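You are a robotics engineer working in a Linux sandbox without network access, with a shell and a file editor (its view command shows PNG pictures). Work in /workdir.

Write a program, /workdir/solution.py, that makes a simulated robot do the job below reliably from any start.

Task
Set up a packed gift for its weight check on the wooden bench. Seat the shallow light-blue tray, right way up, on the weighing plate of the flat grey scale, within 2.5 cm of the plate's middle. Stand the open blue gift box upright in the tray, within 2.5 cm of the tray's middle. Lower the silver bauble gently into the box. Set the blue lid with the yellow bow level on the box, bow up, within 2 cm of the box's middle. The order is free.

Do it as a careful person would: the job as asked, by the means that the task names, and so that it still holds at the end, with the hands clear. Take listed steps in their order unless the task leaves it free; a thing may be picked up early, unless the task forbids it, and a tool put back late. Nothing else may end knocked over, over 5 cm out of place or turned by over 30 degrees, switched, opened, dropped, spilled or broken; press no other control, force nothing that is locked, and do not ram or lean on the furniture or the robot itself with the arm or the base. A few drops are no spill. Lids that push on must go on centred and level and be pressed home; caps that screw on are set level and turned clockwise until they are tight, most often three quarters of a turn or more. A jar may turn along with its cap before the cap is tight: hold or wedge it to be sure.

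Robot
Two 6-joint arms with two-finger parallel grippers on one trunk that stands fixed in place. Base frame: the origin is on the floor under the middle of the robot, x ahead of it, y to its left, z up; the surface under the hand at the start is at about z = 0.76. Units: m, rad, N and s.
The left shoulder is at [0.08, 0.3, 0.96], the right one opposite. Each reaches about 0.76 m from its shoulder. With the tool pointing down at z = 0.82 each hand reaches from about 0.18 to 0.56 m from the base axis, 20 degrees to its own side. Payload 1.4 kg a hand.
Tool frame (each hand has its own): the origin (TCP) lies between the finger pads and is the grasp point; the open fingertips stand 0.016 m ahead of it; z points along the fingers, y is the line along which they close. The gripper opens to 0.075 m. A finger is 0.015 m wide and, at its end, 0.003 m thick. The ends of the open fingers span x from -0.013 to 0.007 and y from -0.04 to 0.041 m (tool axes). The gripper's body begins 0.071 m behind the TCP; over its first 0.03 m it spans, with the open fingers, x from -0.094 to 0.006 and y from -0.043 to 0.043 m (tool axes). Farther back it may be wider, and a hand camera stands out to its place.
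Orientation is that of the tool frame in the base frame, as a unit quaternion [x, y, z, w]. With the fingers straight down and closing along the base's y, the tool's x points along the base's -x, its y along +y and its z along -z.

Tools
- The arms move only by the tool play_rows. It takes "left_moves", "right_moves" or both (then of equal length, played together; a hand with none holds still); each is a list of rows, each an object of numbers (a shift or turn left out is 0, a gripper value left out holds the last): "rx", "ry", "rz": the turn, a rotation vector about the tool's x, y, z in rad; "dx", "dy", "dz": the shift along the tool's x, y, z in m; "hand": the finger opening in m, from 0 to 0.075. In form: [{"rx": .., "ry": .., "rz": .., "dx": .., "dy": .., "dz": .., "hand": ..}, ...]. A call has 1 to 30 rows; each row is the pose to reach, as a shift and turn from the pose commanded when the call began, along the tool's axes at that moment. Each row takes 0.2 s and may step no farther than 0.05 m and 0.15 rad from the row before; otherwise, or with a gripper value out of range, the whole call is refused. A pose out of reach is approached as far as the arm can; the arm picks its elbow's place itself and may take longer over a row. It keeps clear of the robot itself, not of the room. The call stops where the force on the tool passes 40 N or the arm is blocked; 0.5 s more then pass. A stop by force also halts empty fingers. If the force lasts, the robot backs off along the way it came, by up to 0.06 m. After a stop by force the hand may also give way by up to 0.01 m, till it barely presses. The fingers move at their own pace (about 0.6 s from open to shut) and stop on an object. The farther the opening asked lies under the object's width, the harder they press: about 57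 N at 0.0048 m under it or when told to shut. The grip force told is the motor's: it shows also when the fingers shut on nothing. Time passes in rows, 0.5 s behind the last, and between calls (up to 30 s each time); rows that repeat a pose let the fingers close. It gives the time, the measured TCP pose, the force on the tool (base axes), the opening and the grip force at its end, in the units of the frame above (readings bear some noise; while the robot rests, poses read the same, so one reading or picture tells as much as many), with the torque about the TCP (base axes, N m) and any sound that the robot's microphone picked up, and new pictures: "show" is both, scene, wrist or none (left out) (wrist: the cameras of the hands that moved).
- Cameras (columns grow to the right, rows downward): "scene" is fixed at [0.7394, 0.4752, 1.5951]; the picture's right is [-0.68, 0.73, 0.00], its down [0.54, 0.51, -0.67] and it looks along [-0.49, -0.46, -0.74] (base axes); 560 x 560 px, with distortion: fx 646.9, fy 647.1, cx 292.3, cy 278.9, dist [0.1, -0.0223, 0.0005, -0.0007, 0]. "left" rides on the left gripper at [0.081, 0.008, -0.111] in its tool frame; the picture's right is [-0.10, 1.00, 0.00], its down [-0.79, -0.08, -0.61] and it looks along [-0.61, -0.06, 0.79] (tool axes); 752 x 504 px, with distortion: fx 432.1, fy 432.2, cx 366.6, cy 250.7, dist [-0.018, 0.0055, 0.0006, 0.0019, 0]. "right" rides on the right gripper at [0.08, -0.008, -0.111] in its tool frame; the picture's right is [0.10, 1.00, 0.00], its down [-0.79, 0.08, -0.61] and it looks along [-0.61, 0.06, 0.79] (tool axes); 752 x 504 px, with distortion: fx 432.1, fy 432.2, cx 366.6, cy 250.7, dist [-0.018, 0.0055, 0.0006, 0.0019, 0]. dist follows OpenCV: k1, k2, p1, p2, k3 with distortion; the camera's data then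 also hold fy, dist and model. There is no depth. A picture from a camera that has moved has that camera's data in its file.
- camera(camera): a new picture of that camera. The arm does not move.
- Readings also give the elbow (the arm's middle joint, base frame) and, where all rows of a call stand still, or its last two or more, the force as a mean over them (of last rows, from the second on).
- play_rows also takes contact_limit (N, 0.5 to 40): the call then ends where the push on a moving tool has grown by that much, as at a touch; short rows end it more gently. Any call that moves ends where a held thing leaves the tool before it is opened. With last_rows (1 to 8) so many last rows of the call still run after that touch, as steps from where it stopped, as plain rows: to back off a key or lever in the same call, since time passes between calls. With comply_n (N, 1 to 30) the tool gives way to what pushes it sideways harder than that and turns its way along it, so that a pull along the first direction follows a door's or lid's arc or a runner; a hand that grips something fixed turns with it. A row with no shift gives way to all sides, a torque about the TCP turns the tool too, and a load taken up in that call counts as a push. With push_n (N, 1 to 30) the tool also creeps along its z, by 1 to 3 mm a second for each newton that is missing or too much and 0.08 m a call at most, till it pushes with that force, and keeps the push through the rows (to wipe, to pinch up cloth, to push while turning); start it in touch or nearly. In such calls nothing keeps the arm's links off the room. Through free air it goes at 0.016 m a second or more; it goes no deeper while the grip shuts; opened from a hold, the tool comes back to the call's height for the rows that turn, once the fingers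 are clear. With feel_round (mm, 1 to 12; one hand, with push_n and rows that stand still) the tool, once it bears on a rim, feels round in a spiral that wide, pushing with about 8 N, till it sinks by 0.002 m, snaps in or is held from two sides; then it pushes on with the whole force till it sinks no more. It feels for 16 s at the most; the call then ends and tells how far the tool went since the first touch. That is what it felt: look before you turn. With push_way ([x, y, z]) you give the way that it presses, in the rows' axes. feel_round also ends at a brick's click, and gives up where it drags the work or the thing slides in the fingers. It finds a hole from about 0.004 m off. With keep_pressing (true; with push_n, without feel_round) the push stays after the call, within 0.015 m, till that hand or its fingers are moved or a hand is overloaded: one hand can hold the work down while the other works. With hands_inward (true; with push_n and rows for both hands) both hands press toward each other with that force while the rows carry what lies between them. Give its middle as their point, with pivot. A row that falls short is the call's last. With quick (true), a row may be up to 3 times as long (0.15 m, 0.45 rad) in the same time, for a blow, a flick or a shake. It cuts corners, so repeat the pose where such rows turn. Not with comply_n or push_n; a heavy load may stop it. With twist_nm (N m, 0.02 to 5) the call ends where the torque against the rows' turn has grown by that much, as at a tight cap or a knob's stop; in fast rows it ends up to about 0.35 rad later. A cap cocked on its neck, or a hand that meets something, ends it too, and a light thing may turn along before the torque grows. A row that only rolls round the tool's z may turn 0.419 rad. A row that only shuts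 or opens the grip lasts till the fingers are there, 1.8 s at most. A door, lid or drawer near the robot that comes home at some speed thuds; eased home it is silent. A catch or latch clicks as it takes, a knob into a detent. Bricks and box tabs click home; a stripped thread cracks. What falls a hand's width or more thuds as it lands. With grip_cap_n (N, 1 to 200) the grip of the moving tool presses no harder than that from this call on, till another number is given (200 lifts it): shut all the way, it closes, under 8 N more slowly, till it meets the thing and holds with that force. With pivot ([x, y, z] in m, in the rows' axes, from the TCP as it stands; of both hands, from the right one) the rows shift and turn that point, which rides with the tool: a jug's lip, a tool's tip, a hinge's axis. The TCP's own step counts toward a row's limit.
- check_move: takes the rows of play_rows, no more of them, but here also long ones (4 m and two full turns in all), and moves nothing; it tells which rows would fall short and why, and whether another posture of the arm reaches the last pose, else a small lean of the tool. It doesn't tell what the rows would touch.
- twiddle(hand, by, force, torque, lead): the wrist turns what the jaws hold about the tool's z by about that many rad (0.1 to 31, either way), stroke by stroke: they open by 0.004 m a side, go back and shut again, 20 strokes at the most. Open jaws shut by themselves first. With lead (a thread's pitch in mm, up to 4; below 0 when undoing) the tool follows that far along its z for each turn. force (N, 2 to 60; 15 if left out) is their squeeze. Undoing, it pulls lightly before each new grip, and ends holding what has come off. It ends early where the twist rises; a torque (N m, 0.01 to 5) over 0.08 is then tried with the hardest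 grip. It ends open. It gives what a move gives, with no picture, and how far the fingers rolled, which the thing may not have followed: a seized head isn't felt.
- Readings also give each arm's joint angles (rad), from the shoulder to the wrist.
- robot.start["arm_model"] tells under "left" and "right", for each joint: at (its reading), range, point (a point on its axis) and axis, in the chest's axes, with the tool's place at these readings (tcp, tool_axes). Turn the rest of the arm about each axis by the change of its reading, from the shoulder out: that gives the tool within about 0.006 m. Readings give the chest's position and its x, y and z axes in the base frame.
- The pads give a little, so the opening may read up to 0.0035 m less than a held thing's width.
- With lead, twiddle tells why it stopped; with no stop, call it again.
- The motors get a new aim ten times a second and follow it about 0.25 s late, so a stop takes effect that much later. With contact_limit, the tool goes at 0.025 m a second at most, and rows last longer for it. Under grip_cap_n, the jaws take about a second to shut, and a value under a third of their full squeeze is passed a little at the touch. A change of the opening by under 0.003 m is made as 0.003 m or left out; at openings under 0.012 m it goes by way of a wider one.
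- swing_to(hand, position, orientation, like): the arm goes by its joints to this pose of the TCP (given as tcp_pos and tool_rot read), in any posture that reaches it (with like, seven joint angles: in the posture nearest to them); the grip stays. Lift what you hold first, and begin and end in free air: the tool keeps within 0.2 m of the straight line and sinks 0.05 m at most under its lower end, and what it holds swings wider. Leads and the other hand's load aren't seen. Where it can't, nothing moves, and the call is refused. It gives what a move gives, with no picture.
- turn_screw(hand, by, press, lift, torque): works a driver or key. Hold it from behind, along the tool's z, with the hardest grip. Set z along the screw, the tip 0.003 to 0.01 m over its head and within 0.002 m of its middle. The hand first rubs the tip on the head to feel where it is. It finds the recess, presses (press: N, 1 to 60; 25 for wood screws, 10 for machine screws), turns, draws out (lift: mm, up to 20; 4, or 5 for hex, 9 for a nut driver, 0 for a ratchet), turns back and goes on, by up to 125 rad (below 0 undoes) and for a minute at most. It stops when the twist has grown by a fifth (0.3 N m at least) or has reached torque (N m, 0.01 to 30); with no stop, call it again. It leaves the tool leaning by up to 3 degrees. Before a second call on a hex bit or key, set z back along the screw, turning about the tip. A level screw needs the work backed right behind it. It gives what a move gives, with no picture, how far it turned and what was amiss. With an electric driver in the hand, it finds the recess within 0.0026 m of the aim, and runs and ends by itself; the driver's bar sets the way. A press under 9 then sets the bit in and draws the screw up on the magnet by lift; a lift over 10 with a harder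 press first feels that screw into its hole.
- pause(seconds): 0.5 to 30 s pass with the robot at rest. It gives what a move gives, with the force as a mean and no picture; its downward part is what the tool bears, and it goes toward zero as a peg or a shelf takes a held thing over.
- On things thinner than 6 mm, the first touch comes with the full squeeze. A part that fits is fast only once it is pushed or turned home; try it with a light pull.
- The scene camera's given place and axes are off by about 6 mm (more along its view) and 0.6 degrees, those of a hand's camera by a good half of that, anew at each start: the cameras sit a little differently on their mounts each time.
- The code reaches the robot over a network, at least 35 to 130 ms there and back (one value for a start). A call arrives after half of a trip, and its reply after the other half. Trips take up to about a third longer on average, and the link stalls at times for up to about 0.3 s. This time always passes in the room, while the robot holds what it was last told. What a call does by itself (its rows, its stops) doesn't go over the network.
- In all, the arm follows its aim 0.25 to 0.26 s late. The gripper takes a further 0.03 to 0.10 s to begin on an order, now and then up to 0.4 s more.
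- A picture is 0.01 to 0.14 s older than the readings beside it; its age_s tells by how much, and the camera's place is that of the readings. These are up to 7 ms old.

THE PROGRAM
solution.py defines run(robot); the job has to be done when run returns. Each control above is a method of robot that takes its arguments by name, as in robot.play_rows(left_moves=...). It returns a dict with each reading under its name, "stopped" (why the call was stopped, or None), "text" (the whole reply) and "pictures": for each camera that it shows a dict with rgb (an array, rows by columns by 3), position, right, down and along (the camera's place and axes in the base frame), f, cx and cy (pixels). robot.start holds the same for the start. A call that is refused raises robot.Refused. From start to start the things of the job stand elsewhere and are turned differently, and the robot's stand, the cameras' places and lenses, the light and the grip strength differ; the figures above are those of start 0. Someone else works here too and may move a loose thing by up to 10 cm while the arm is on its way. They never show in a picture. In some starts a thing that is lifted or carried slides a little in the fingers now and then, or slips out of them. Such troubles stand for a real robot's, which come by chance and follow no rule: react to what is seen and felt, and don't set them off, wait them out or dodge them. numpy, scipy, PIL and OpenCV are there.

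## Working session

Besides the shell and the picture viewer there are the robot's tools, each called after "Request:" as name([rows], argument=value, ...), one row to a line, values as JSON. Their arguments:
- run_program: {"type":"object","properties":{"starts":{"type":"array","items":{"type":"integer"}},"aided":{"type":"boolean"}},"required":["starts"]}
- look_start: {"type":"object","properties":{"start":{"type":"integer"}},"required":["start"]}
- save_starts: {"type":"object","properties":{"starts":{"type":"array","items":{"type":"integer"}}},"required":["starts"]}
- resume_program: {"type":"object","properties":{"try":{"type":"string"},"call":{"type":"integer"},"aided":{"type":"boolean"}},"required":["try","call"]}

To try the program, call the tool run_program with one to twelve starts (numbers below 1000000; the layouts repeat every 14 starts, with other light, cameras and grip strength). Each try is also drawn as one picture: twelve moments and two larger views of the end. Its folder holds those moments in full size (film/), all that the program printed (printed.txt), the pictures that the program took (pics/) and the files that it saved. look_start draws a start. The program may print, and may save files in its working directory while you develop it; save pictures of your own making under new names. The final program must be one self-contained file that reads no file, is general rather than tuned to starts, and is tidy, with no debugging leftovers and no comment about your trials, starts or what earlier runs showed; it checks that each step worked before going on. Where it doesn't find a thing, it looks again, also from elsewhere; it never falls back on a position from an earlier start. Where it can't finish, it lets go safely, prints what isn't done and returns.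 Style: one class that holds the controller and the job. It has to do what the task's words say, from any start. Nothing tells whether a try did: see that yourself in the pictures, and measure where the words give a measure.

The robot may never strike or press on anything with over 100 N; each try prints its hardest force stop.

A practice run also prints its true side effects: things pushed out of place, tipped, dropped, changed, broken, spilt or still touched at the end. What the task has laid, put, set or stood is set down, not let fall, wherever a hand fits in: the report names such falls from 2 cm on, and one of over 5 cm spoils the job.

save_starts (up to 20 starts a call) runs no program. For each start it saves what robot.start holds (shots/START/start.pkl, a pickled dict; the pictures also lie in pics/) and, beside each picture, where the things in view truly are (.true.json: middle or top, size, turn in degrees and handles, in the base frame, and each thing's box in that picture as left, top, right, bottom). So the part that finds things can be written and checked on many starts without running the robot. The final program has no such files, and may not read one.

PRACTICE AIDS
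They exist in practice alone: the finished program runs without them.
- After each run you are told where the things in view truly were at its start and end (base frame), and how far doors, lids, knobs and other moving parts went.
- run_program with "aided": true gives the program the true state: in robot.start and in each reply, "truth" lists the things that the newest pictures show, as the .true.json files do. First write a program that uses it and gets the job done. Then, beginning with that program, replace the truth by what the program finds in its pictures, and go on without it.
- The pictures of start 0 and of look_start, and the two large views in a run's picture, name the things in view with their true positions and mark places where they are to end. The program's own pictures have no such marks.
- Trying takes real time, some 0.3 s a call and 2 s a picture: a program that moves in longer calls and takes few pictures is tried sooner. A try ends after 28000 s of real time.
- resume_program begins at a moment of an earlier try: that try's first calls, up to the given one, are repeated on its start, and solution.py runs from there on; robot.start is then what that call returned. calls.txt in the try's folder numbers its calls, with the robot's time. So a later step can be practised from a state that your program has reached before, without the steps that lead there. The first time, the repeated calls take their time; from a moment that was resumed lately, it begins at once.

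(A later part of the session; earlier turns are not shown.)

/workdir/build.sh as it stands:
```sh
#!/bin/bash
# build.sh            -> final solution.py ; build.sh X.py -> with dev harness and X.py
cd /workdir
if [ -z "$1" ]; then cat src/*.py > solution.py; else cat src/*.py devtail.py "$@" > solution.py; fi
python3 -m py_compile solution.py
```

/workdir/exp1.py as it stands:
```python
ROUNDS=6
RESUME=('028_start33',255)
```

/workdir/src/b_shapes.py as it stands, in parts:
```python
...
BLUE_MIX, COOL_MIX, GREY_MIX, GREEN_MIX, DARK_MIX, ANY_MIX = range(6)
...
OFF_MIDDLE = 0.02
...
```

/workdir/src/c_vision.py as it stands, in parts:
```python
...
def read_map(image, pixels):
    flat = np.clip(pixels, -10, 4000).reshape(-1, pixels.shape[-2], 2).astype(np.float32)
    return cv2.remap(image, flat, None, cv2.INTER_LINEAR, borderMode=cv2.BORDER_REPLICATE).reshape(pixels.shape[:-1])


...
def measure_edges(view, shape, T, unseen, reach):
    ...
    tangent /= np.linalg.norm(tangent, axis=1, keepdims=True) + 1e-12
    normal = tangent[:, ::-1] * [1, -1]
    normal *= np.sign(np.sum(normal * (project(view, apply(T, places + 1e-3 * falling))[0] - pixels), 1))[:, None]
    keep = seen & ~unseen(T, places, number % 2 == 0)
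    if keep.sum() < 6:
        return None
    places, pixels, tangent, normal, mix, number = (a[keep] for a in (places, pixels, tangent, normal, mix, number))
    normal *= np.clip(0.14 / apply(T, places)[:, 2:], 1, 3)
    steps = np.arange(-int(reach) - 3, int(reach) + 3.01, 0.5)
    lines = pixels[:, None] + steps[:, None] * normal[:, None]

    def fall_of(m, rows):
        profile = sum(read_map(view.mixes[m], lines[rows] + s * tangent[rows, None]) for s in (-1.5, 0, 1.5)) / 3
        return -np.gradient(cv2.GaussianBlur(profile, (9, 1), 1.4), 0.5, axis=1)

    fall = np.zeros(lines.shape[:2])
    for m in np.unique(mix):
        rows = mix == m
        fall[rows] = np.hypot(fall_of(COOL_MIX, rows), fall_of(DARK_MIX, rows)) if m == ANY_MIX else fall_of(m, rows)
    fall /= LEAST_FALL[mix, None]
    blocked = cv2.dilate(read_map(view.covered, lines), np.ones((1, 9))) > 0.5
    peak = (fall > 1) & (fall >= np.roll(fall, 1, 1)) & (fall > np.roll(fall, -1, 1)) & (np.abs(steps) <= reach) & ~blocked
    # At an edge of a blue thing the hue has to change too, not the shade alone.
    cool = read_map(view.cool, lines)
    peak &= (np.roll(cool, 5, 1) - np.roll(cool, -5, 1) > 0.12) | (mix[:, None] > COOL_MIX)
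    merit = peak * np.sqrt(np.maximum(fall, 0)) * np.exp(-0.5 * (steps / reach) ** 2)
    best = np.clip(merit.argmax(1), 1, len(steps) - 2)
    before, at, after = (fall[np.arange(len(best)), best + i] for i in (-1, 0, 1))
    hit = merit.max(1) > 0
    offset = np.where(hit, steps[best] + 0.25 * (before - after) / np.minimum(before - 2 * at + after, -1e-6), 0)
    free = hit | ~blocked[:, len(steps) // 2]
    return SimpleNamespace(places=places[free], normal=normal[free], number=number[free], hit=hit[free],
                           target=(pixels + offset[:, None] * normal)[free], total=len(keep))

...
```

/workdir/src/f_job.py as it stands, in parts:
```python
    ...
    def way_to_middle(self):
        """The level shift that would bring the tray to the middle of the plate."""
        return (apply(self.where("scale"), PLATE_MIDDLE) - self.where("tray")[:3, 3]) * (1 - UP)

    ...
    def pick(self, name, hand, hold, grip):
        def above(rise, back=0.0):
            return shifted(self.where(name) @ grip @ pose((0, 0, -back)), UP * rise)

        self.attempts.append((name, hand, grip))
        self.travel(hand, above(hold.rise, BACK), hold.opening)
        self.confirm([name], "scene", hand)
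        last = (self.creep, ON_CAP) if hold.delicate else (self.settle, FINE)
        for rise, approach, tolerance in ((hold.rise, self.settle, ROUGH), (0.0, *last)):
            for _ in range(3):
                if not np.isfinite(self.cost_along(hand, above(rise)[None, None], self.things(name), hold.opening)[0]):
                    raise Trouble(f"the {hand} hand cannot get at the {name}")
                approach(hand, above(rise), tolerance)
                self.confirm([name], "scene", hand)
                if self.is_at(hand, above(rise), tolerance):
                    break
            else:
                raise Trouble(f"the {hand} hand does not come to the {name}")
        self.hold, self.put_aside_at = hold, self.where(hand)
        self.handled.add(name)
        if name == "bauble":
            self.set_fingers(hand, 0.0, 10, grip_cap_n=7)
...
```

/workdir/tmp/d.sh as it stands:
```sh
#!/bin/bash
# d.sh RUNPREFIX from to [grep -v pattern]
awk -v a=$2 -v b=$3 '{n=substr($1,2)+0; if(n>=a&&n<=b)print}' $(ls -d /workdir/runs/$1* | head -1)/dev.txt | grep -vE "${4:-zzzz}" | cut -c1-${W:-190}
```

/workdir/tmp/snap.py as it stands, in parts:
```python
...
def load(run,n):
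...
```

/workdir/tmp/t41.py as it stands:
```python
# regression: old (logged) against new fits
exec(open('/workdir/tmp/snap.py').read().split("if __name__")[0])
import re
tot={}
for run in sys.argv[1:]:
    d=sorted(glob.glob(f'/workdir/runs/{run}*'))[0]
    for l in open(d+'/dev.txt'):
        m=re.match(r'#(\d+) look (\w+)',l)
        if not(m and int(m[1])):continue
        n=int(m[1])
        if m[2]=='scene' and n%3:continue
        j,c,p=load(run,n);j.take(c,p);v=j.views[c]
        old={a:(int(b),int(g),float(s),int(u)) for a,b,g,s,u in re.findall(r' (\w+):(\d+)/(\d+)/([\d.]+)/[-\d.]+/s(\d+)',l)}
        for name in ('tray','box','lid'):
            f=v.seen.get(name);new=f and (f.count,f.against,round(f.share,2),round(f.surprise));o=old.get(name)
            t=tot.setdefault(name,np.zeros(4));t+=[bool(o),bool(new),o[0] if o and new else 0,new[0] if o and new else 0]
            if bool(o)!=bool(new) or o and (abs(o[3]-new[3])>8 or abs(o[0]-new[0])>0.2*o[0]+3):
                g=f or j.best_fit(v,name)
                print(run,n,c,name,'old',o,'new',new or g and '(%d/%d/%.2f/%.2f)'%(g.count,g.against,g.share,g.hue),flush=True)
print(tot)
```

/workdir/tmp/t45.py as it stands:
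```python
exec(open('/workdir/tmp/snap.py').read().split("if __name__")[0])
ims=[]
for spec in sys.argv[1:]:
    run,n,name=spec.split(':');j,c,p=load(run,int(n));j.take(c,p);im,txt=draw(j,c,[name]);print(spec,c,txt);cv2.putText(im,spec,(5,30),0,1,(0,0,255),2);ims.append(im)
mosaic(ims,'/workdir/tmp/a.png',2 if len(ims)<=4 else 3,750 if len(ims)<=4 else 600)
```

```bash
cd /workdir; python3 - <<'EOF'
def sub(path, old, new, count=1):
    s=open(path).read(); assert s.count(old)>=1, (path, old); open(path,'w').write(s.replace(old,new,count))
c,f='src/c_vision.py','src/f_job.py'
sub(c,'steps = np.arange(-int(reach) - 3, int(reach) + 3.01, 0.5)','steps = np.arange(-int(reach) - 4, int(reach) + 4.01, 0.5)')
sub(c,'''    # At an edge of a blue thing the hue has to change too, not the shade alone.
    cool = read_map(view.cool, lines)
    peak &= (np.roll(cool, 5, 1) - np.roll(cool, -5, 1) > 0.12) | (mix[:, None] > COOL_MIX)
''','''    # At an edge of a blue thing the hue has to change too, not the shade alone, and its inner side has to be bluish.
    deeper, inner, outer = (np.roll(read_map(view.cool, lines), shift, 1) for shift in (8, 5, -5))
    peak &= (inner - outer > 0.12) & (np.maximum(deeper, inner) > 0.06) | (mix[:, None] > COOL_MIX)
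''')
sub(f,'''        for _ in range(3):
            shift = self.way_to_middle()
            if not OFF_MIDDLE / 2 < np.linalg.norm(shift) < 0.05:
                break
''','''        for _ in range(5):
            shift = self.way_to_middle()
            if np.linalg.norm(shift) < OFF_MIDDLE / 2:
                break
            shift *= min(1, 0.025 / np.linalg.norm(shift))
''')
EOF
(OMP_NUM_THREADS=1 python3 tmp/t41.py 028_start33 028_start49 > tmp/o1.txt 2>&1 &  OMP_NUM_THREADS=1 python3 tmp/t41.py 028_start34 028_start23 > tmp/o2.txt 2>&1; wait); cut -c1-140 tmp/o1.txt tmp/o2.txt | head -150
```

```text
028_start33 3 scene box old (67, 0, 0.85, 3) new (34/0/0.43/0.86)
028_start33 12 scene box old (69, 0, 0.86, 2) new (34/0/0.44/0.86)
028_start33 24 scene box old (68, 0, 0.85, 2) new (34/0/0.44/0.87)
028_start33 27 scene box old (68, 0, 0.85, 2) new (33/0/0.43/0.87)
028_start33 51 scene box old (69, 0, 0.88, 0) new (45, 0, np.float64(0.58), 2)
028_start33 54 scene box old (70, 0, 0.87, 0) new (45, 0, np.float64(0.57), 2)
028_start33 57 scene box old (69, 0, 0.89, 1) new (45, 0, np.float64(0.58), 2)
028_start33 63 scene box old (68, 0, 0.88, 1) new (45, 0, np.float64(0.58), 2)
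028_start33 75 right box old (66, 8, 0.6, 5) new (48/10/0.49/0.90)
028_start33 78 scene box old (51, 0, 0.94, 1) new (26/0/0.48/0.97)
028_start33 132 scene tray old (20, 0, 0.8, 1) new (20/0/0.71/0.93)
028_start33 172 left box old (37, 0, 0.51, 1) new (32/0/0.44/0.77)
028_start33 216 scene tray old (34, 3, 0.74, 1) new (20/2/0.48/0.78)
028_start49 3 scene box old (104, 0, 0.92, 1) new (75, 0, np.float64(0.66), 0)
028_start49 18 scene box old (103, 0, 0.91, 1) new (75, 0, np.float64(0.66), 1)
028_start49 30 scene box old (104, 0, 0.92, 1) new (75, 0, np.float64(0.66), 1)
028_start49 39 scene box old (103, 0, 0.91, 1) new (75, 0, np.float64(0.66), 1)
028_start49 63 right box old (46, 7, 0.73, 15) new (67, 3, np.float64(0.94), 11)
{'tray': array([  95.,   93., 5210., 5198.]), 'box': array([ 118.,  111., 7564., 7319.]), 'lid': array([ 103.,  103., 8030., 7987.])}
028_start34 9 scene box old (92, 0, 0.98, 0) new (51, 0, np.float64(0.55), 0)
028_start34 18 scene box old (92, 0, 0.98, 0) new (51, 0, np.float64(0.55), 0)
028_start34 45 scene box old (90, 0, 0.97, 0) new (51, 0, np.float64(0.55), 0)
028_start34 60 scene tray old (20, 0, 1.0, 0) new (19/0/1.00/0.84)
028_start34 66 scene box old (45, 0, 0.94, 2) new (30, 0, np.float64(0.62), 1)
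028_start34 81 scene box old (40, 0, 0.93, 1) new (27, 0, np.float64(0.64), 1)
028_start34 96 scene box old (49, 0, 0.92, 0) new (30, 0, np.float64(0.57), 1)
028_start34 102 scene box old (49, 0, 0.92, 0) new (30, 0, np.float64(0.57), 1)
028_start34 105 scene box old (49, 0, 0.92, 0) new (30, 0, np.float64(0.57), 1)
028_start34 144 scene box old (46, 0, 0.87, 2) new (31, 0, np.float64(0.58), 2)
028_start34 147 scene box old (46, 0, 0.87, 2) new (31, 0, np.float64(0.58), 2)
028_start34 159 scene box old (46, 0, 0.87, 2) new (31, 0, np.float64(0.58), 2)
028_start34 168 scene box old (47, 0, 0.89, 1) new (31, 0, np.float64(0.58), 2)
028_start34 169 left tray old None new (22, 0, np.float64(1.0), 1)
028_start34 177 scene box old (46, 0, 0.88, 1) new (31, 0, np.float64(0.6), 2)
028_start34 216 scene tray old None new (29, 0, np.float64(0.64), 4)
028_start23 73 right box old (45, 0, 0.51, 8) new (27/0/0.35/0.93)
028_start23 84 scene box old (56, 0, 1.0, 0) new (34, 0, np.float64(0.62), 1)
028_start23 93 scene box old (55, 0, 1.0, 0) new (33, 0, np.float64(0.61), 1)
028_start23 99 scene box old (49, 0, 0.96, 1) new (29, 0, np.float64(0.57), 1)
028_start23 123 scene box old (64, 0, 0.94, 3) new (47, 0, np.float64(0.69), 3)
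028_start23 153 scene box old (66, 0, 0.94, 4) new (44, 0, np.float64(0.63), 2)
028_start23 189 scene box old (57, 0, 0.8, 4) new (41, 0, np.float64(0.58), 2)
{'tray': array([  97.,   98., 5277., 5265.]), 'box': array([ 111.,  110., 7481., 6853.]), 'lid': array([ 105.,  105., 8712., 8660.])}
```

```bash
cd /workdir; python3 - <<'EOF'
def sub(path, old, new, count=1):
    s=open(path).read(); assert s.count(old)>=1, (path, old); open(path,'w').write(s.replace(old,new,count))
c='src/c_vision.py'
sub(c,'''    # At an edge of a blue thing the hue has to change too, not the shade alone, and its inner side has to be bluish.
''','''    # At an edge of a blue thing the hue has to change too, not the shade alone. The tray's has a bluish inner side,
    # unlike that of the grey scale under it.
''')
sub(c,'''    peak &= (inner - outer > 0.12) & (np.maximum(deeper, inner) > 0.06) | (mix[:, None] > COOL_MIX)
''','''    peak[mix <= COOL_MIX] &= (inner - outer > 0.12)[mix <= COOL_MIX]
    peak[mix == COOL_MIX] &= (np.maximum(deeper, inner) > 0.06)[mix == COOL_MIX]
''')
EOF
(OMP_NUM_THREADS=1 python3 tmp/t41.py 028_start33 028_start39 > tmp/o1.txt 2>&1 &  OMP_NUM_THREADS=1 python3 tmp/t41.py 028_start34 028_start24 027_start25 > tmp/o2.txt 2>&1; wait); cut -c1-140 tmp/o1.txt tmp/o2.txt | head -50;  OMP_NUM_THREADS=1 python3 tmp/t45.py 029_start33:285:tray 028_start33:210:tray 028_start33:216:tray 028_start34:216:tray
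```

```text
028_start33 132 scene tray old (20, 0, 0.8, 1) new (18/0/0.72/0.93)
028_start33 216 scene tray old (34, 3, 0.74, 1) new (20/2/0.48/0.78)
{'tray': array([ 114.,  112., 6684., 6668.]), 'box': array([ 123.,  123., 8405., 8405.]), 'lid': array([ 120.,  120., 9168., 9166.])}
028_start34 216 scene tray old None new (29, 0, np.float64(0.64), 4)
027_start25 78 left tray old (58, 0, 0.64, 19) new (39, 0, np.float64(0.98), 7)
027_start25 81 scene tray old (41, 0, 0.85, 4) new (32/11/0.67/0.67)
027_start25 82 left tray old None new (42, 0, np.float64(1.0), 9)
027_start25 216 left tray old (38, 0, 0.97, 1) new (21, 0, np.float64(0.95), 1)
{'tray': array([ 140.,  141., 7759., 7681.]), 'box': array([  183.,   183., 13483., 13444.]), 'lid': array([  160.,   160., 12744., 12718.])
029_start33:285:tray scene  (tray:22/2/0.47/0.12/0.25)
028_start33:210:tray scene  tray:28/3/0.62/0.23/0.93
028_start33:216:tray scene  (tray:20/2/0.48/0.21/0.78)
028_start34:216:tray scene  tray:29/0/0.64/0.27/0.79
```

View /workdir/tmp/a.png

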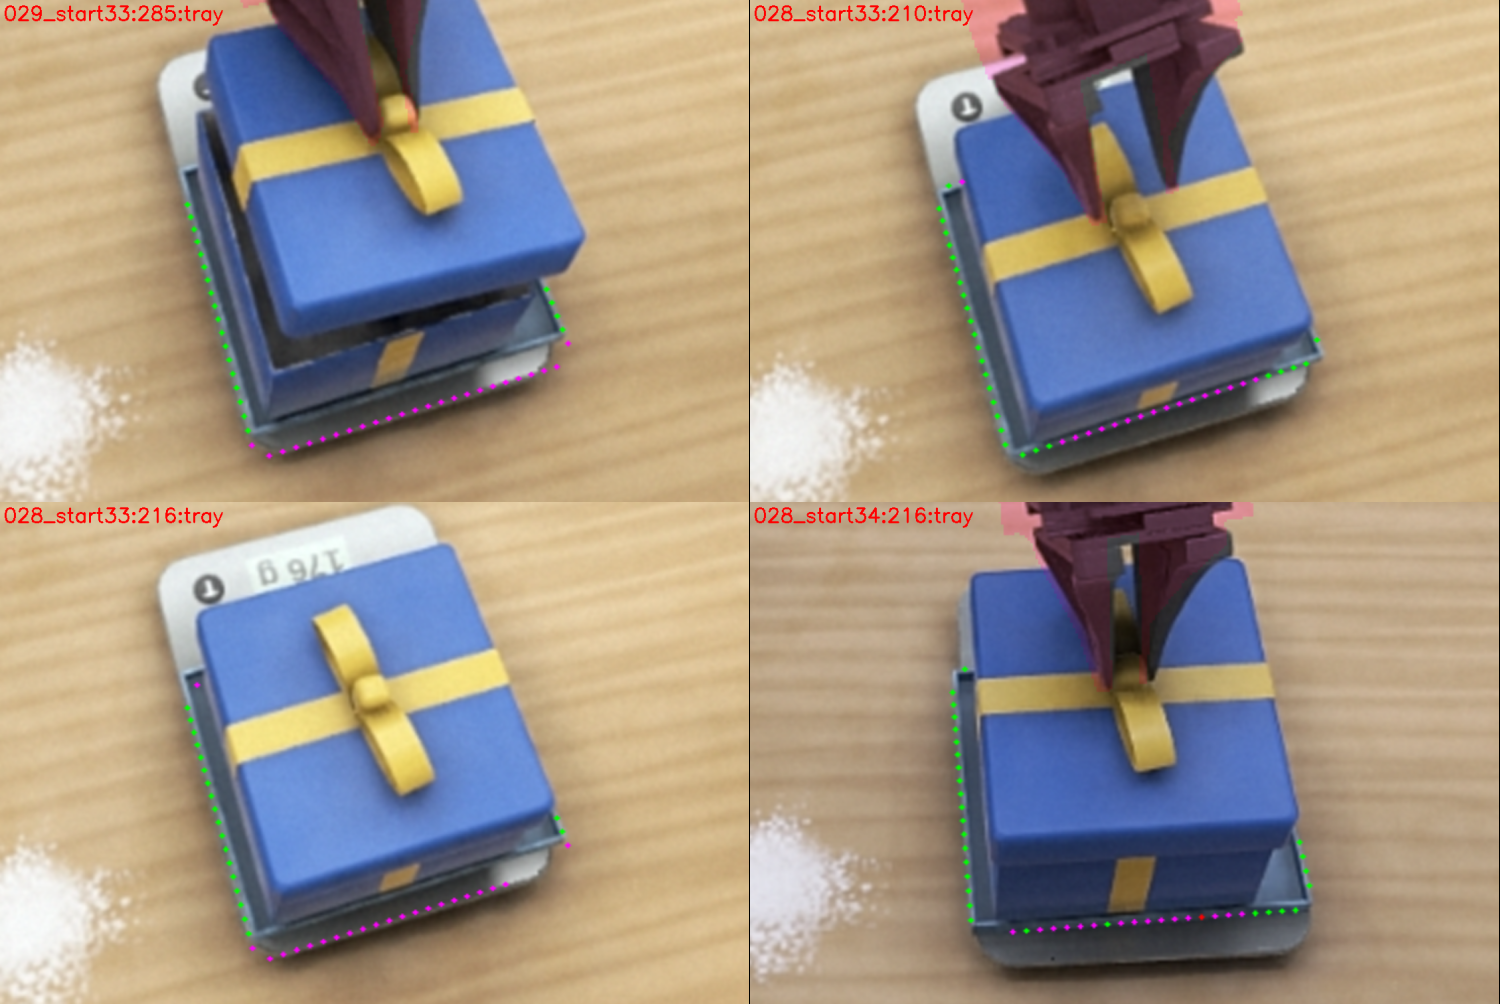

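```bash
cd /workdir; OMP_NUM_THREADS=1 python3 tmp/t45.py 027_start25:78:tray 027_start25:81:tray 027_start25:82:tray 027_start25:216:tray; printf "ROUNDS=4\nRESUME=('028_start33',156)\n" > exp1.py; ./build.sh exp1.py
```

```text
027_start25:78:tray left  tray:39/0/0.97/0.40/0.81
027_start25:81:tray scene  (tray:32/11/0.67/0.59/0.67)
027_start25:82:tray left  tray:42/0/1.00/0.34/0.76
027_start25:216:tray left  tray:21/0/0.95/0.08/0.85
```

View /workdir/tmp/a.png

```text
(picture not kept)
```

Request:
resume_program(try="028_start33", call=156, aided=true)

```text
start 33: the program ran to its end; ended at 520 s after 73 calls; force stops 0; side effects: none; picture: runs/030_start33/film.png
truly, at the start (base frame, m): weighing tray middle [0.377, 0.213, 0.766], turned -90.0 degrees; parcel scale pan top [0.658, 0.03, 0.778], turned -90.0 degrees; gift box middle [0.511, -0.213, 0.808], turned 80.0 degrees; weighing tray floor top [0.377, 0.213, 0.762], turned -90.0 degrees; round bauble middle [0.661, 0.183, 0.797], turned 105.0 degrees; gift box top [0.511, -0.213, 0.764], turned 80.0 degrees; box lid middle [0.418, 0.032, 0.786], turned 173.0 degrees; stock card middle [0.625, -0.4, 0.76], turned -87.0 degrees; tall glitter penguin middle [0.682, 0.401, 0.942], turned -98.0 degrees; parcel scale tare button middle [0.554, -0.025, 0.779], slid to -0.0 (shut 0.0, open 0.002); ink pad middle [0.75, -0.33, 0.768], turned -90.0 degrees; parcel scale middle [0.64, 0.03, 0.769], turned -90.0 degrees
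truly, at the end (base frame, m): weighing tray middle [0.664, 0.028, 0.784], turned -88.0 degrees; gift box middle [0.662, 0.023, 0.828], turned 92.0 degrees; box lid middle [0.663, 0.022, 0.877], turned -178.0 degrees; parcel scale tare button middle [0.554, -0.025, 0.779], slid to -0.0 (shut 0.0, open 0.002); stock card middle [0.625, -0.4, 0.76], turned -87.0 degrees; tall glitter penguin middle [0.682, 0.401, 0.942], turned -98.0 degrees
truly, parts that move: parcel scale tare button slides from 0 (shut) to 2 (open) mm: -0 at the start, -0 to -0 on the way, -0 at the end; printer switch turns from 9 (shut) to -9 (open) degrees: 9 at the start, 9 to 9 on the way, 9 at the end; print key slides from 0 (shut) to 2 (open) mm: -0 at the start, -0 to -0 on the way, -0 at the end; printer lid turns from 0 (shut) to 100 (open) degrees: -0 at the start, -0 to -0 on the way, -0 at the end; top right bench drawer slides from 0 (shut) to 420 (open) mm: 0 at the start, 0 to 0 on the way, 0 at the end; middle right bench drawer slides from 0 (shut) to 420 (open) mm: 0 at the start, 0 to 0 on the way, 0 at the end
The gift is packed and stands on the scale.
```

```bash
cd /workdir; grep -E 'PLAN|PICK|WAY|SAY|SURVEY|FIT_IN|CENTRE|placed' runs/030_start33/dev.txt | cut -c1-170; ls runs/029_start33/state*; wc -l runs/029_start33/calls.txt; head -3 runs/029_start33/calls.txt; printf "ROUNDS=3\nRESUME=('029_start33',355)\n" > exp1.py; ./build.sh exp1.py
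```

```text
#156 SURVEY
#161 placed {'bauble', 'tray', 'box'} bauble [ -1.3 -11.5  -0. ] 0.5 tray [-5.4  0.7 -0.2] 0.3 box [-6.1  0.4 -0.3] 0.2
#161 PLAN lid left tilt 57>57 hd -2>6 at [-13.  -1.] seat [-1. -1.  0.] c1.65
#161 PICK lid left [404.3  32.3 805.3]
#176 WAY tilt 57 hd 6 seat [-1. -1.  0.] c0.21
#198 FIT_IN lid False
#213 FIT_IN lid True
#213 CENTRE before [-22.7   5.3  -0. ]
#217 CENTRE after [-5.4  2.6  0. ]
#222 SURVEY
#229 placed {'bauble', 'tray', 'lid', 'box'} bauble [ -1.1 -11.5  -0. ] 0.3 tray [ 2.5  5.5 -0. ] 0.0 lid [-0.  -1.1 -0.1] 0.1 box [-4.7  1.4  0. ] 0.0
#229 SAY The gift is packed and stands on the scale.
runs/029_start33/state255.pkl
runs/029_start33/state355.pkl
runs/029_start33/state400.pkl
runs/029_start33/state446.pkl
runs/029_start33/state538.pkl
runs/029_start33/state607.pkl
runs/029_start33/state681.pkl
693 runs/029_start33/calls.txt
1 13.6 s play_rows
2 18.5 s play_rows
3 18.6 s camera
```

```bash
cd /workdir; W=190 tmp/d.sh 030_start33 176 222 'PLAN none|truth (scale|bauble)|look'; cat > tmp/t47.py <<'EOF'
import pickle,sys,glob,numpy as np,re
# true lid against true box around each lid FIT_IN
for run in sys.argv[1:]:
  for d in sorted(glob.glob('/workdir/runs/'+run)):
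    try:L=pickle.load(open(d+'/log.pkl','rb'))
    except Exception:continue
    lines=open(d+'/dev.txt').read().split('\n');first=int(re.match(r'#(\d+)',lines[0])[1])
    for k,l in enumerate(lines):
        m=re.match(r'#(\d+) FIT_IN lid (\w+)',l)
        if not m:continue
        n=int(m[1]);way=[x for x in lines[:k] if ' WAY ' in x][-1].split('WAY')[1][:16];gl=[x for x in lines[:k] if ' glide ' in x][-2:]
        out=[]
        for i in range(n-8,n+1):
            T={t['name']:t for t in L[i-first-1][2].get('truth') or () if 'centre' in t}
            if 'box lid' in T and 'gift box' in T:
                a,b=T['box lid'],T['gift box'];s='(%d,%d,%d y%d t%d|B%d,%d,%d)'%(*np.round((np.array(a['centre'])-b['centre']-[0,0,0.049])*1000),(a['yaw']-b['yaw']+45)%90-45,a['tilt'],*np.round(np.array(b['centre'][:2])*1000),(b['yaw']+45)%90-45)
                if s not in out:out.append(s)
        print(d[14:],n,m[2],gl[0].split()[2],way,*out[-5:]);print('       ',*[re.search(r'err \[[^\]]*\]',g)[0] for g in gl])
EOF
python3 tmp/t47.py '02[5-9]*' '030*'
```

```text
#176    truth lid [0.417, 0.033, 0.804] [0.777, 0.83] 173.0 0 est [416.5  32.5 778. ] yaw 172.2 lean 0.3
#176    in hand [1.1 0.3 0.2 0.5 0.1 0.2]
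#176 WAY tilt 57 hd 6 seat [-1. -1.  0.] c0.21
#177 glide left 264 to [631.  39. 953.] top 955 err [-2.7  0.9 -4.9  0.3  0.8 -0.3] F [-3.7, 1.6, -0.1] gap 0.0174
#181 glide right 316 to [ 555. -163.  978.] top 980 err [ 2.1 -2.9  2.4 -0.  -0.5 -0.3] F [-1.7, -0.4, 0.5] gap 0.0744
#183    truth box [0.659, 0.029, 0.828] [0.78, 0.877] 90.0 0 est [657.   27.2 779.2] yaw 90.0 lean 0.3
#183    truth lid [0.644, 0.04, 0.929] [0.887, 0.972] -180.0 10 est [645.5  34.8 903.5] yaw 179.9 lean 9.6
#183    in hand [0.9 0.1 0.2 0.5 0.1 0.5]
#183    rel lid [ 7.6 12.1 53.9] yaw -0.1 lean 9.8 doubt 0.5
#184 settle 1 calls miss 0.4 [ 0.6  0.2  0.7 -0.1  0.2 -0. ]
#186    truth lid [0.648, 0.04, 0.936] [0.892, 0.98] -179.0 11 est [650.   34.6 909.7] yaw -179.5 lean 10.8
#186    in hand [1.1 0.5 0.2 0.4 0.2 0.6]
#187 glide left 24 to [630.  39. 928.] top 953 err [ 1.7 -0.1  3.4 -0.1 -0.5  0.1] F [-0.9, -1.0, 1.8] gap 0.0174
#191 settle 5 calls miss 1.0 [-0.1  0.4 -1.3  0.7 -0.5  0.1]
#193    truth lid [0.648, 0.039, 0.912] [0.868, 0.957] -179.0 11 est [649.8  33.5 886.6] yaw -179.5 lean 10.9
#193    in hand [0.8 0.2 0.4 0.4 0.2 0.7]
#194 glide left 15 to [642.  28. 929.] top 930 err [-1.   3.1 -4.   0.1  0.7  0.2] F [-6.6, 4.2, -0.4] gap 0.0174
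#196 glide left 28 to [650.  19. 910.] top 925 err [ 5.6 -0.2 10.3 -1.5 -1.8  0.6] F [-2.2, 1.6, 1.4] gap 0.0174
#198    truth lid [0.673, 0.025, 0.9] [0.872, 0.929] -179.0 2 est [672.   21.9 873.9] yaw -179.5 lean 1.9
#198    in hand [2.6 2.5 0.4 0.1 1.4 0.8]
#198 FIT_IN lid False
#199 glide left 43 to [641.  30. 955.] top 955 err [ 0.7  0.1 -2.3 -0.2 -0.  -0.1] F [6.7, -4.3, 0.4] gap 0.0174
#199 settle 1 calls miss 1.0 [-0.8  0.1  2.6  0.2  0.   0.1]
#201    truth lid [0.659, 0.03, 0.934] [0.89, 0.978] -179.0 11 est [660.8  24.7 907.8] yaw -178.9 lean 10.8
#201    in hand [1.  0.6 1.  0.1 1.7 1. ]
#202 settle 1 calls miss 0.6 [-0.3 -0.   1.3 -0.4  0.4 -0.4]
#204    truth lid [0.661, 0.034, 0.936] [0.892, 0.98] -178.0 11 est [663.1  28.6 910.3] yaw -178.1 lean 11.0
#204    in hand [1.3 1.1 0.4 0.1 1.7 1. ]
#205 glide left 24 to [642.  31. 929.] top 954 err [ 0.4  0.5  0.8  0.  -0.2  0.3] F [0.3, -0.8, 1.9] gap 0.0174
#205 settle 1 calls miss 0.6 [-0.3 -0.2 -0.6 -0.   0.2 -0.3]
#207    truth lid [0.66, 0.033, 0.913] [0.869, 0.957] -178.0 11 est [662.2  27.9 887.2] yaw -178.2 lean 10.9
#207    in hand [1.  0.8 0.1 0.1 1.7 1.1]
#208 glide left 16 to [653.  20. 929.] top 930 err [-0.7  0.8 -3.   0.2  0.4 -0.1] F [-6.0, 4.4, 0.1] gap 0.0174
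#211 glide left 28 to [662.  12. 910.] top 926 err [ 2.5 -0.4  3.5 -0.5 -0.4  0.2] F [-0.5, 0.5, 0.5] gap 0.0174
#213    truth lid [0.681, 0.018, 0.893] [0.865, 0.921] -178.0 1 est [679.9  15.8 866.4] yaw -178.7 lean 0.7
#213    in hand [ 2.5  2.9  1.2 -0.1  2.3  1.1]
#213 FIT_IN lid True
#213 CENTRE before [-22.7   5.3  -0. ]
#215 glide left 23 to [642.  15. 909.] top 913 err [ 2.9  1.1  0.1 -0.3 -0.2  0.1] F [7.9, -3.9, 0.7] gap 0.0174
#217    truth lid [0.661, 0.023, 0.888] [0.862, 0.915] -178.0 0 est [660.   20.9 862.2] yaw -178.3 lean 0.4
#217    in hand [ 2.1  3.1  1.7 -0.2  2.4  1.2]
#217 CENTRE after [-5.4  2.6  0. ]
#218 glide left 14 to [646.  16. 896.] top 909 err [-0.1  1.   1.3 -0.1 -0.2 -0.2] F [-3.3, 1.7, 1.1] gap 0.0174
#219 fingers left 0.0364 {} -> 0.0363 0.0 
#220 glide left 32 to [648.  16. 927.] top 927 err [ 3.1 -0.1 12.8 -0.8 -1.2  0.1] F [1.3, -1.2, -0.4] gap 0.0363
#222 SURVEY
027_start14 169 True left  tilt 36 hd 6 se (-11,12,36 y1 t11|B551,21,0) (-12,10,36 y0 t11|B551,21,0) (-2,5,33 y1 t10|B553,20,0) (0,2,25 y0 t4|B558,16,0) (1,0,14 y0 t1|B558,16,0)
        err [-1.3  1.6 -2.3  0.3  0.3  0.1] err [ 1.4  0.3  0.1 -0.  -0.6 -0.1]
027_start18 231 True right  tilt 54 hd 5 se (-11,-8,35 y0 t11|B656,-19,0) (-11,-9,36 y-1 t11|B656,-19,0) (-2,-5,35 y-1 t11|B660,-17,0) (0,-2,21 y0 t4|B663,-15,0) (0,1,16 y0 t1|B664,-15,0)
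        err [ 0.2 -1.7  0.2 -0.   0.3 -0. ] err [ 0.5 -0.1  1.3  0.5 -0.4  0.1]
027_start25 229 True right  tilt 28 hd 8 se (-11,-12,33 y0 t11|B554,-21,0) (-11,-11,35 y0 t11|B554,-21,0) (-2,-5,32 y-1 t11|B556,-21,0) (0,-2,25 y0 t4|B561,-17,0) (0,0,13 y0 t2|B561,-17,0)
        err [-1.9 -2.5 -3.1 -0.1  0.4 -0. ] err [0.9 0.4 0.1 0.4 0.  0.1]
027_start26 214 True right  tilt 36 hd 4 se (-9,-14,36 y-2 t11|B555,-18,0) (-11,-12,36 y-1 t11|B555,-18,0) (-3,-5,32 y-1 t10|B557,-16,0) (0,-1,18 y0 t3|B559,-15,-1) (1,0,13 y0 t0|B560,-14,-1)
        err [-1.1 -1.7 -2.8 -0.5  0.4 -0. ] err [-0.6 -0.8 -0.6 -0.2  0.3  0.2]
027_start35 214 True right  tilt 49 hd 4 se (-11,-11,34 y0 t11|B599,21,0) (-2,-5,33 y-1 t11|B601,23,0) (0,-1,26 y0 t4|B607,26,0) (0,-2,15 y0 t1|B607,26,0) (0,-1,14 y0 t1|B607,26,0)
        err [-2.1  0.  -1.2 -0.2  0.2  0.4] err [ 0.2  0.4  1.9  0.4 -0.3  0.2]
027_start48 299 True right  tilt 49 hd 5 se (-12,-13,34 y-1 t10|B606,17,0) (-11,-12,36 y-1 t11|B606,17,0) (-3,-5,35 y-1 t11|B609,19,0) (0,-2,25 y0 t4|B613,22,-1) (0,0,15 y0 t1|B613,22,-1)
        err [-0.3 -1.1  0.1  0.3  0.2 -0.1] err [ 0.7  1.7  2.   0.2  0.  -0. ]
028_start23 221 True left  tilt 52 hd 6 se (-10,11,36 y1 t11|B657,29,0) (-3,5,33 y1 t10|B660,27,0) (-1,3,26 y1 t6|B662,26,0) (0,1,16 y0 t1|B666,25,0) (-1,0,13 y0 t0|B666,25,0)
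        err [-0.6  1.3 -2.3  0.2  0.2  0.2] err [ 1.2 -0.  -0.5 -0.2 -0.1 -0. ]
028_start24 300 True right  tilt 57 hd 6 se (-9,-9,38 y-1 t11|B653,-19,0) (-11,-10,35 y-1 t11|B653,-19,0) (-3,-5,33 y-1 t11|B657,-18,0) (0,-2,25 y0 t4|B663,-15,0) (-1,-1,14 y-1 t1|B663,-15,0)
        err [-0.2 -1.3 -1.4 -0.3  0.4  0.2] err [ 1.6 -0.3  1.4  0.2 -0.5 -0.1]
028_start33 206 True left  tilt 57 hd 6 se (-12,8,36 y1 t11|B659,29,0) (-11,10,35 y1 t11|B659,29,0) (-3,5,34 y2 t11|B663,28,0) (0,2,25 y0 t4|B669,26,1) (-1,1,14 y0 t1|B670,25,1)
        err [-0.5  1.2 -0.4  0.1  0.2  0.2] err [ 2.   0.3  1.5 -0.2 -0.4  0.1]
028_start34 217 True left  tilt 49 hd 7 se (-11,12,35 y1 t10|B605,23,1) (-3,5,33 y1 t10|B609,22,1) (0,2,25 y0 t4|B615,19,1) (0,1,14 y0 t1|B615,19,1) (0,1,14 y0 t0|B615,19,1)
        err [-0.2  2.1 -2.6  0.1  0.4 -0.1] err [ 2.3  1.2  0.  -0.2 -0.3  0.1]
028_start49 220 True right  tilt 49 hd 5 se (-11,-13,34 y-2 t11|B610,17,0) (-11,-11,34 y-1 t11|B610,17,0) (-3,-5,34 y-1 t11|B615,19,0) (-1,-2,22 y0 t4|B619,21,-1) (0,0,16 y0 t1|B619,21,-1)
        err [ 0.4 -1.4 -1.1 -0.2  0.1 -0.2] err [ 1.8  0.1  1.6  0.3 -0.6 -0. ]
029_start33 315 False left  tilt 78 hd 6 se (-12,15,32 y2 t14|B670,20,0) (-5,10,31 y5 t13|B674,16,-2) (-3,7,29 y5 t8|B680,12,-3) (-5,7,25 y4 t6|B685,8,-3) (-5,8,25 y4 t6|B685,7,-3)
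        err [-0.1  2.5 -0.   0.1  0.   0.6] err [ 3.  -1.5 14.4 -1.3 -2.2  0.5]
029_start33 333 False left  tilt 78 hd 6 se (-11,12,34 y1 t10|B685,7,-3) (-2,7,29 y0 t10|B686,7,-2) (0,4,24 y0 t4|B692,3,-2) (1,3,24 y-1 t1|B695,1,-1) (1,2,24 y-1 t1|B695,1,-1)
        err [-2.   3.4 -5.2  0.7  0.8  0.1] err [ 3.5  0.  10.4 -0.8 -1.4  0.7]
029_start33 350 True left  tilt 78 hd 6 se (-11,12,33 y0 t10|B694,1,-1) (-3,5,30 y1 t10|B699,0,-1) (0,1,26 y0 t4|B704,-2,-1) (-1,0,10 y0 t0|B704,-2,-1) (-1,-1,10 y0 t0|B704,-2,-1)
        err [ 0.3  0.1 -5.3  0.6  0.4 -0. ] err [ 0.6 -0.4 -2.7  0.1  0.1  0.3]
029_start33 395 True right  tilt 69 hd 5 se (-11,-10,38 y-1 t11|B703,-6,0) (-3,-5,32 y-2 t10|B707,-4,0) (-1,-2,18 y0 t3|B710,-3,-1) (0,1,12 y0 t1|B710,-3,-1) (0,1,13 y0 t1|B710,-3,-1)
        err [-0.3 -1.7 -3.2 -0.1  0.3 -0.2] err [-0.2 -1.1 -2.3  0.2  0.1  0. ]
029_start33 441 True right  tilt 72 hd 4 se (-10,-9,36 y0 t10|B709,-5,-1) (-11,-9,36 y0 t10|B709,-5,-1) (-3,-5,35 y-1 t10|B712,-4,-1) (0,-2,25 y0 t4|B715,-3,-2) (-1,0,15 y0 t0|B717,-2,-2)
        err [ 0.1 -3.  -0.5 -0.2  0.5 -0.2] err [ 0.9 -2.1  1.   0.2 -0.4 -0.3]
029_start33 500 False left  tilt 75 hd 3 se (-11,13,33 y1 t10|B713,0,-2) (-10,11,36 y0 t11|B713,0,-2) (-2,5,32 y1 t10|B716,-1,-2) (-1,3,25 y0 t4|B723,-4,-1) (0,2,26 y0 t2|B725,-6,-1)
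        err [-0.5  2.6 -3.2  0.3  0.4  0.2] err [ 3.7  1.1 11.5 -1.6 -2.   0.6]
029_start33 516 False left  tilt 75 hd 3 se (-11,8,33 y1 t10|B725,-5,-1) (-3,5,31 y1 t10|B728,-9,-1) (0,1,18 y0 t4|B730,-10,-1) (0,1,13 y0 t1|B733,-12,-1) (-1,0,0 y0 t0|B732,-10,-1)
        err [-0.6 -1.  -3.3  0.1  0.4  0.1] err [ -2.1  -0.4 -12.6   0.1   0.6  -0. ]
029_start33 533 True left  tilt 75 hd 3 se (-10,10,33 y1 t10|B725,-8,-1) (-2,6,37 y2 t11|B728,-10,-2) (-1,4,27 y0 t5|B732,-10,-1) (0,2,25 y0 t2|B735,-11,-1) (-1,0,17 y0 t2|B733,-10,-1)
        err [-0.   0.8  1.5 -0.1  0.2 -0. ] err [-0.5  1.7  2.2 -0.6 -0.9 -0.1]
029_start33 602 True right  tilt 75 hd 4 se (-10,-10,37 y0 t11|B733,-12,-1) (-9,-10,37 y0 t11|B733,-12,-1) (-3,-5,34 y-1 t11|B737,-10,0) (-1,-1,26 y-1 t5|B740,-9,0) (0,0,13 y0 t0|B742,-8,-1)
        err [-0.7 -0.9 -1.1  0.   0.1 -0. ] err [ 1.  -0.4 -0.6  0.  -0.3 -0. ]
029_start33 651 False right  tilt 76 hd 4 se (-12,-11,35 y-1 t11|B741,-9,-1) (-12,-10,36 y-1 t12|B741,-9,-1) (-2,-5,32 y-1 t11|B744,-7,-1) (0,-2,26 y-1 t5|B749,-4,-1) (-27,0,19 y-2 t0|B775,-5,0)
        err [ 0.3 -1.4 -2.8 -0.3  0.2  0.2] err [ 0.7 -0.3  0.2  0.1 -0.2 -0.2]
029_start33 666 False right  tilt 76 hd 4 se (-47,-12,40 y-3 t11|B776,-5,0) (-34,-5,38 y-3 t11|B776,-5,0) (-29,-1,23 y-2 t3|B776,-5,0) (-29,0,19 y-1 t1|B778,-4,-1)
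        err [-0.2 -2.  -1.2  0.2  0.2 -0. ] err [ 1.1 -1.5  0.6  0.4 -0.3  0.1]
029_start33 681 False right  tilt 76 hd 4 se (-49,-11,36 y-2 t9|B778,-4,-1) (-48,-11,39 y-2 t10|B778,-4,-1) (-36,-4,38 y-1 t11|B778,-4,-1) (-31,0,24 y-1 t3|B778,-4,-1) (-29,1,20 y-1 t0|B778,-4,-1)
        err [ 0.   0.1 -0.8  0.   0.2  0.1] err [ 0.9 -1.3  1.5 -0.2 -0.   0. ]
030_start33 198 False left  tilt 57 hd 6 se (-11,10,36 y1 t11|B659,29,0) (-11,10,35 y1 t11|B659,29,0) (-3,7,30 y1 t10|B662,28,0) (-1,4,24 y0 t4|B671,24,1) (1,3,23 y0 t2|B672,22,1)
        err [-1.   3.1 -4.   0.1  0.7  0.2] err [ 5.6 -0.2 10.3 -1.5 -1.8  0.6]
030_start33 213 True left  tilt 57 hd 6 se (-3,5,31 y1 t10|B674,20,1) (-1,3,25 y0 t6|B678,19,2) (0,1,25 y0 t2|B683,16,2) (0,1,16 y0 t1|B682,17,2) (-1,1,16 y0 t1|B682,17,2)
        err [-0.7  0.8 -3.   0.2  0.4 -0.1] err [ 2.5 -0.4  3.5 -0.5 -0.4  0.2]
```

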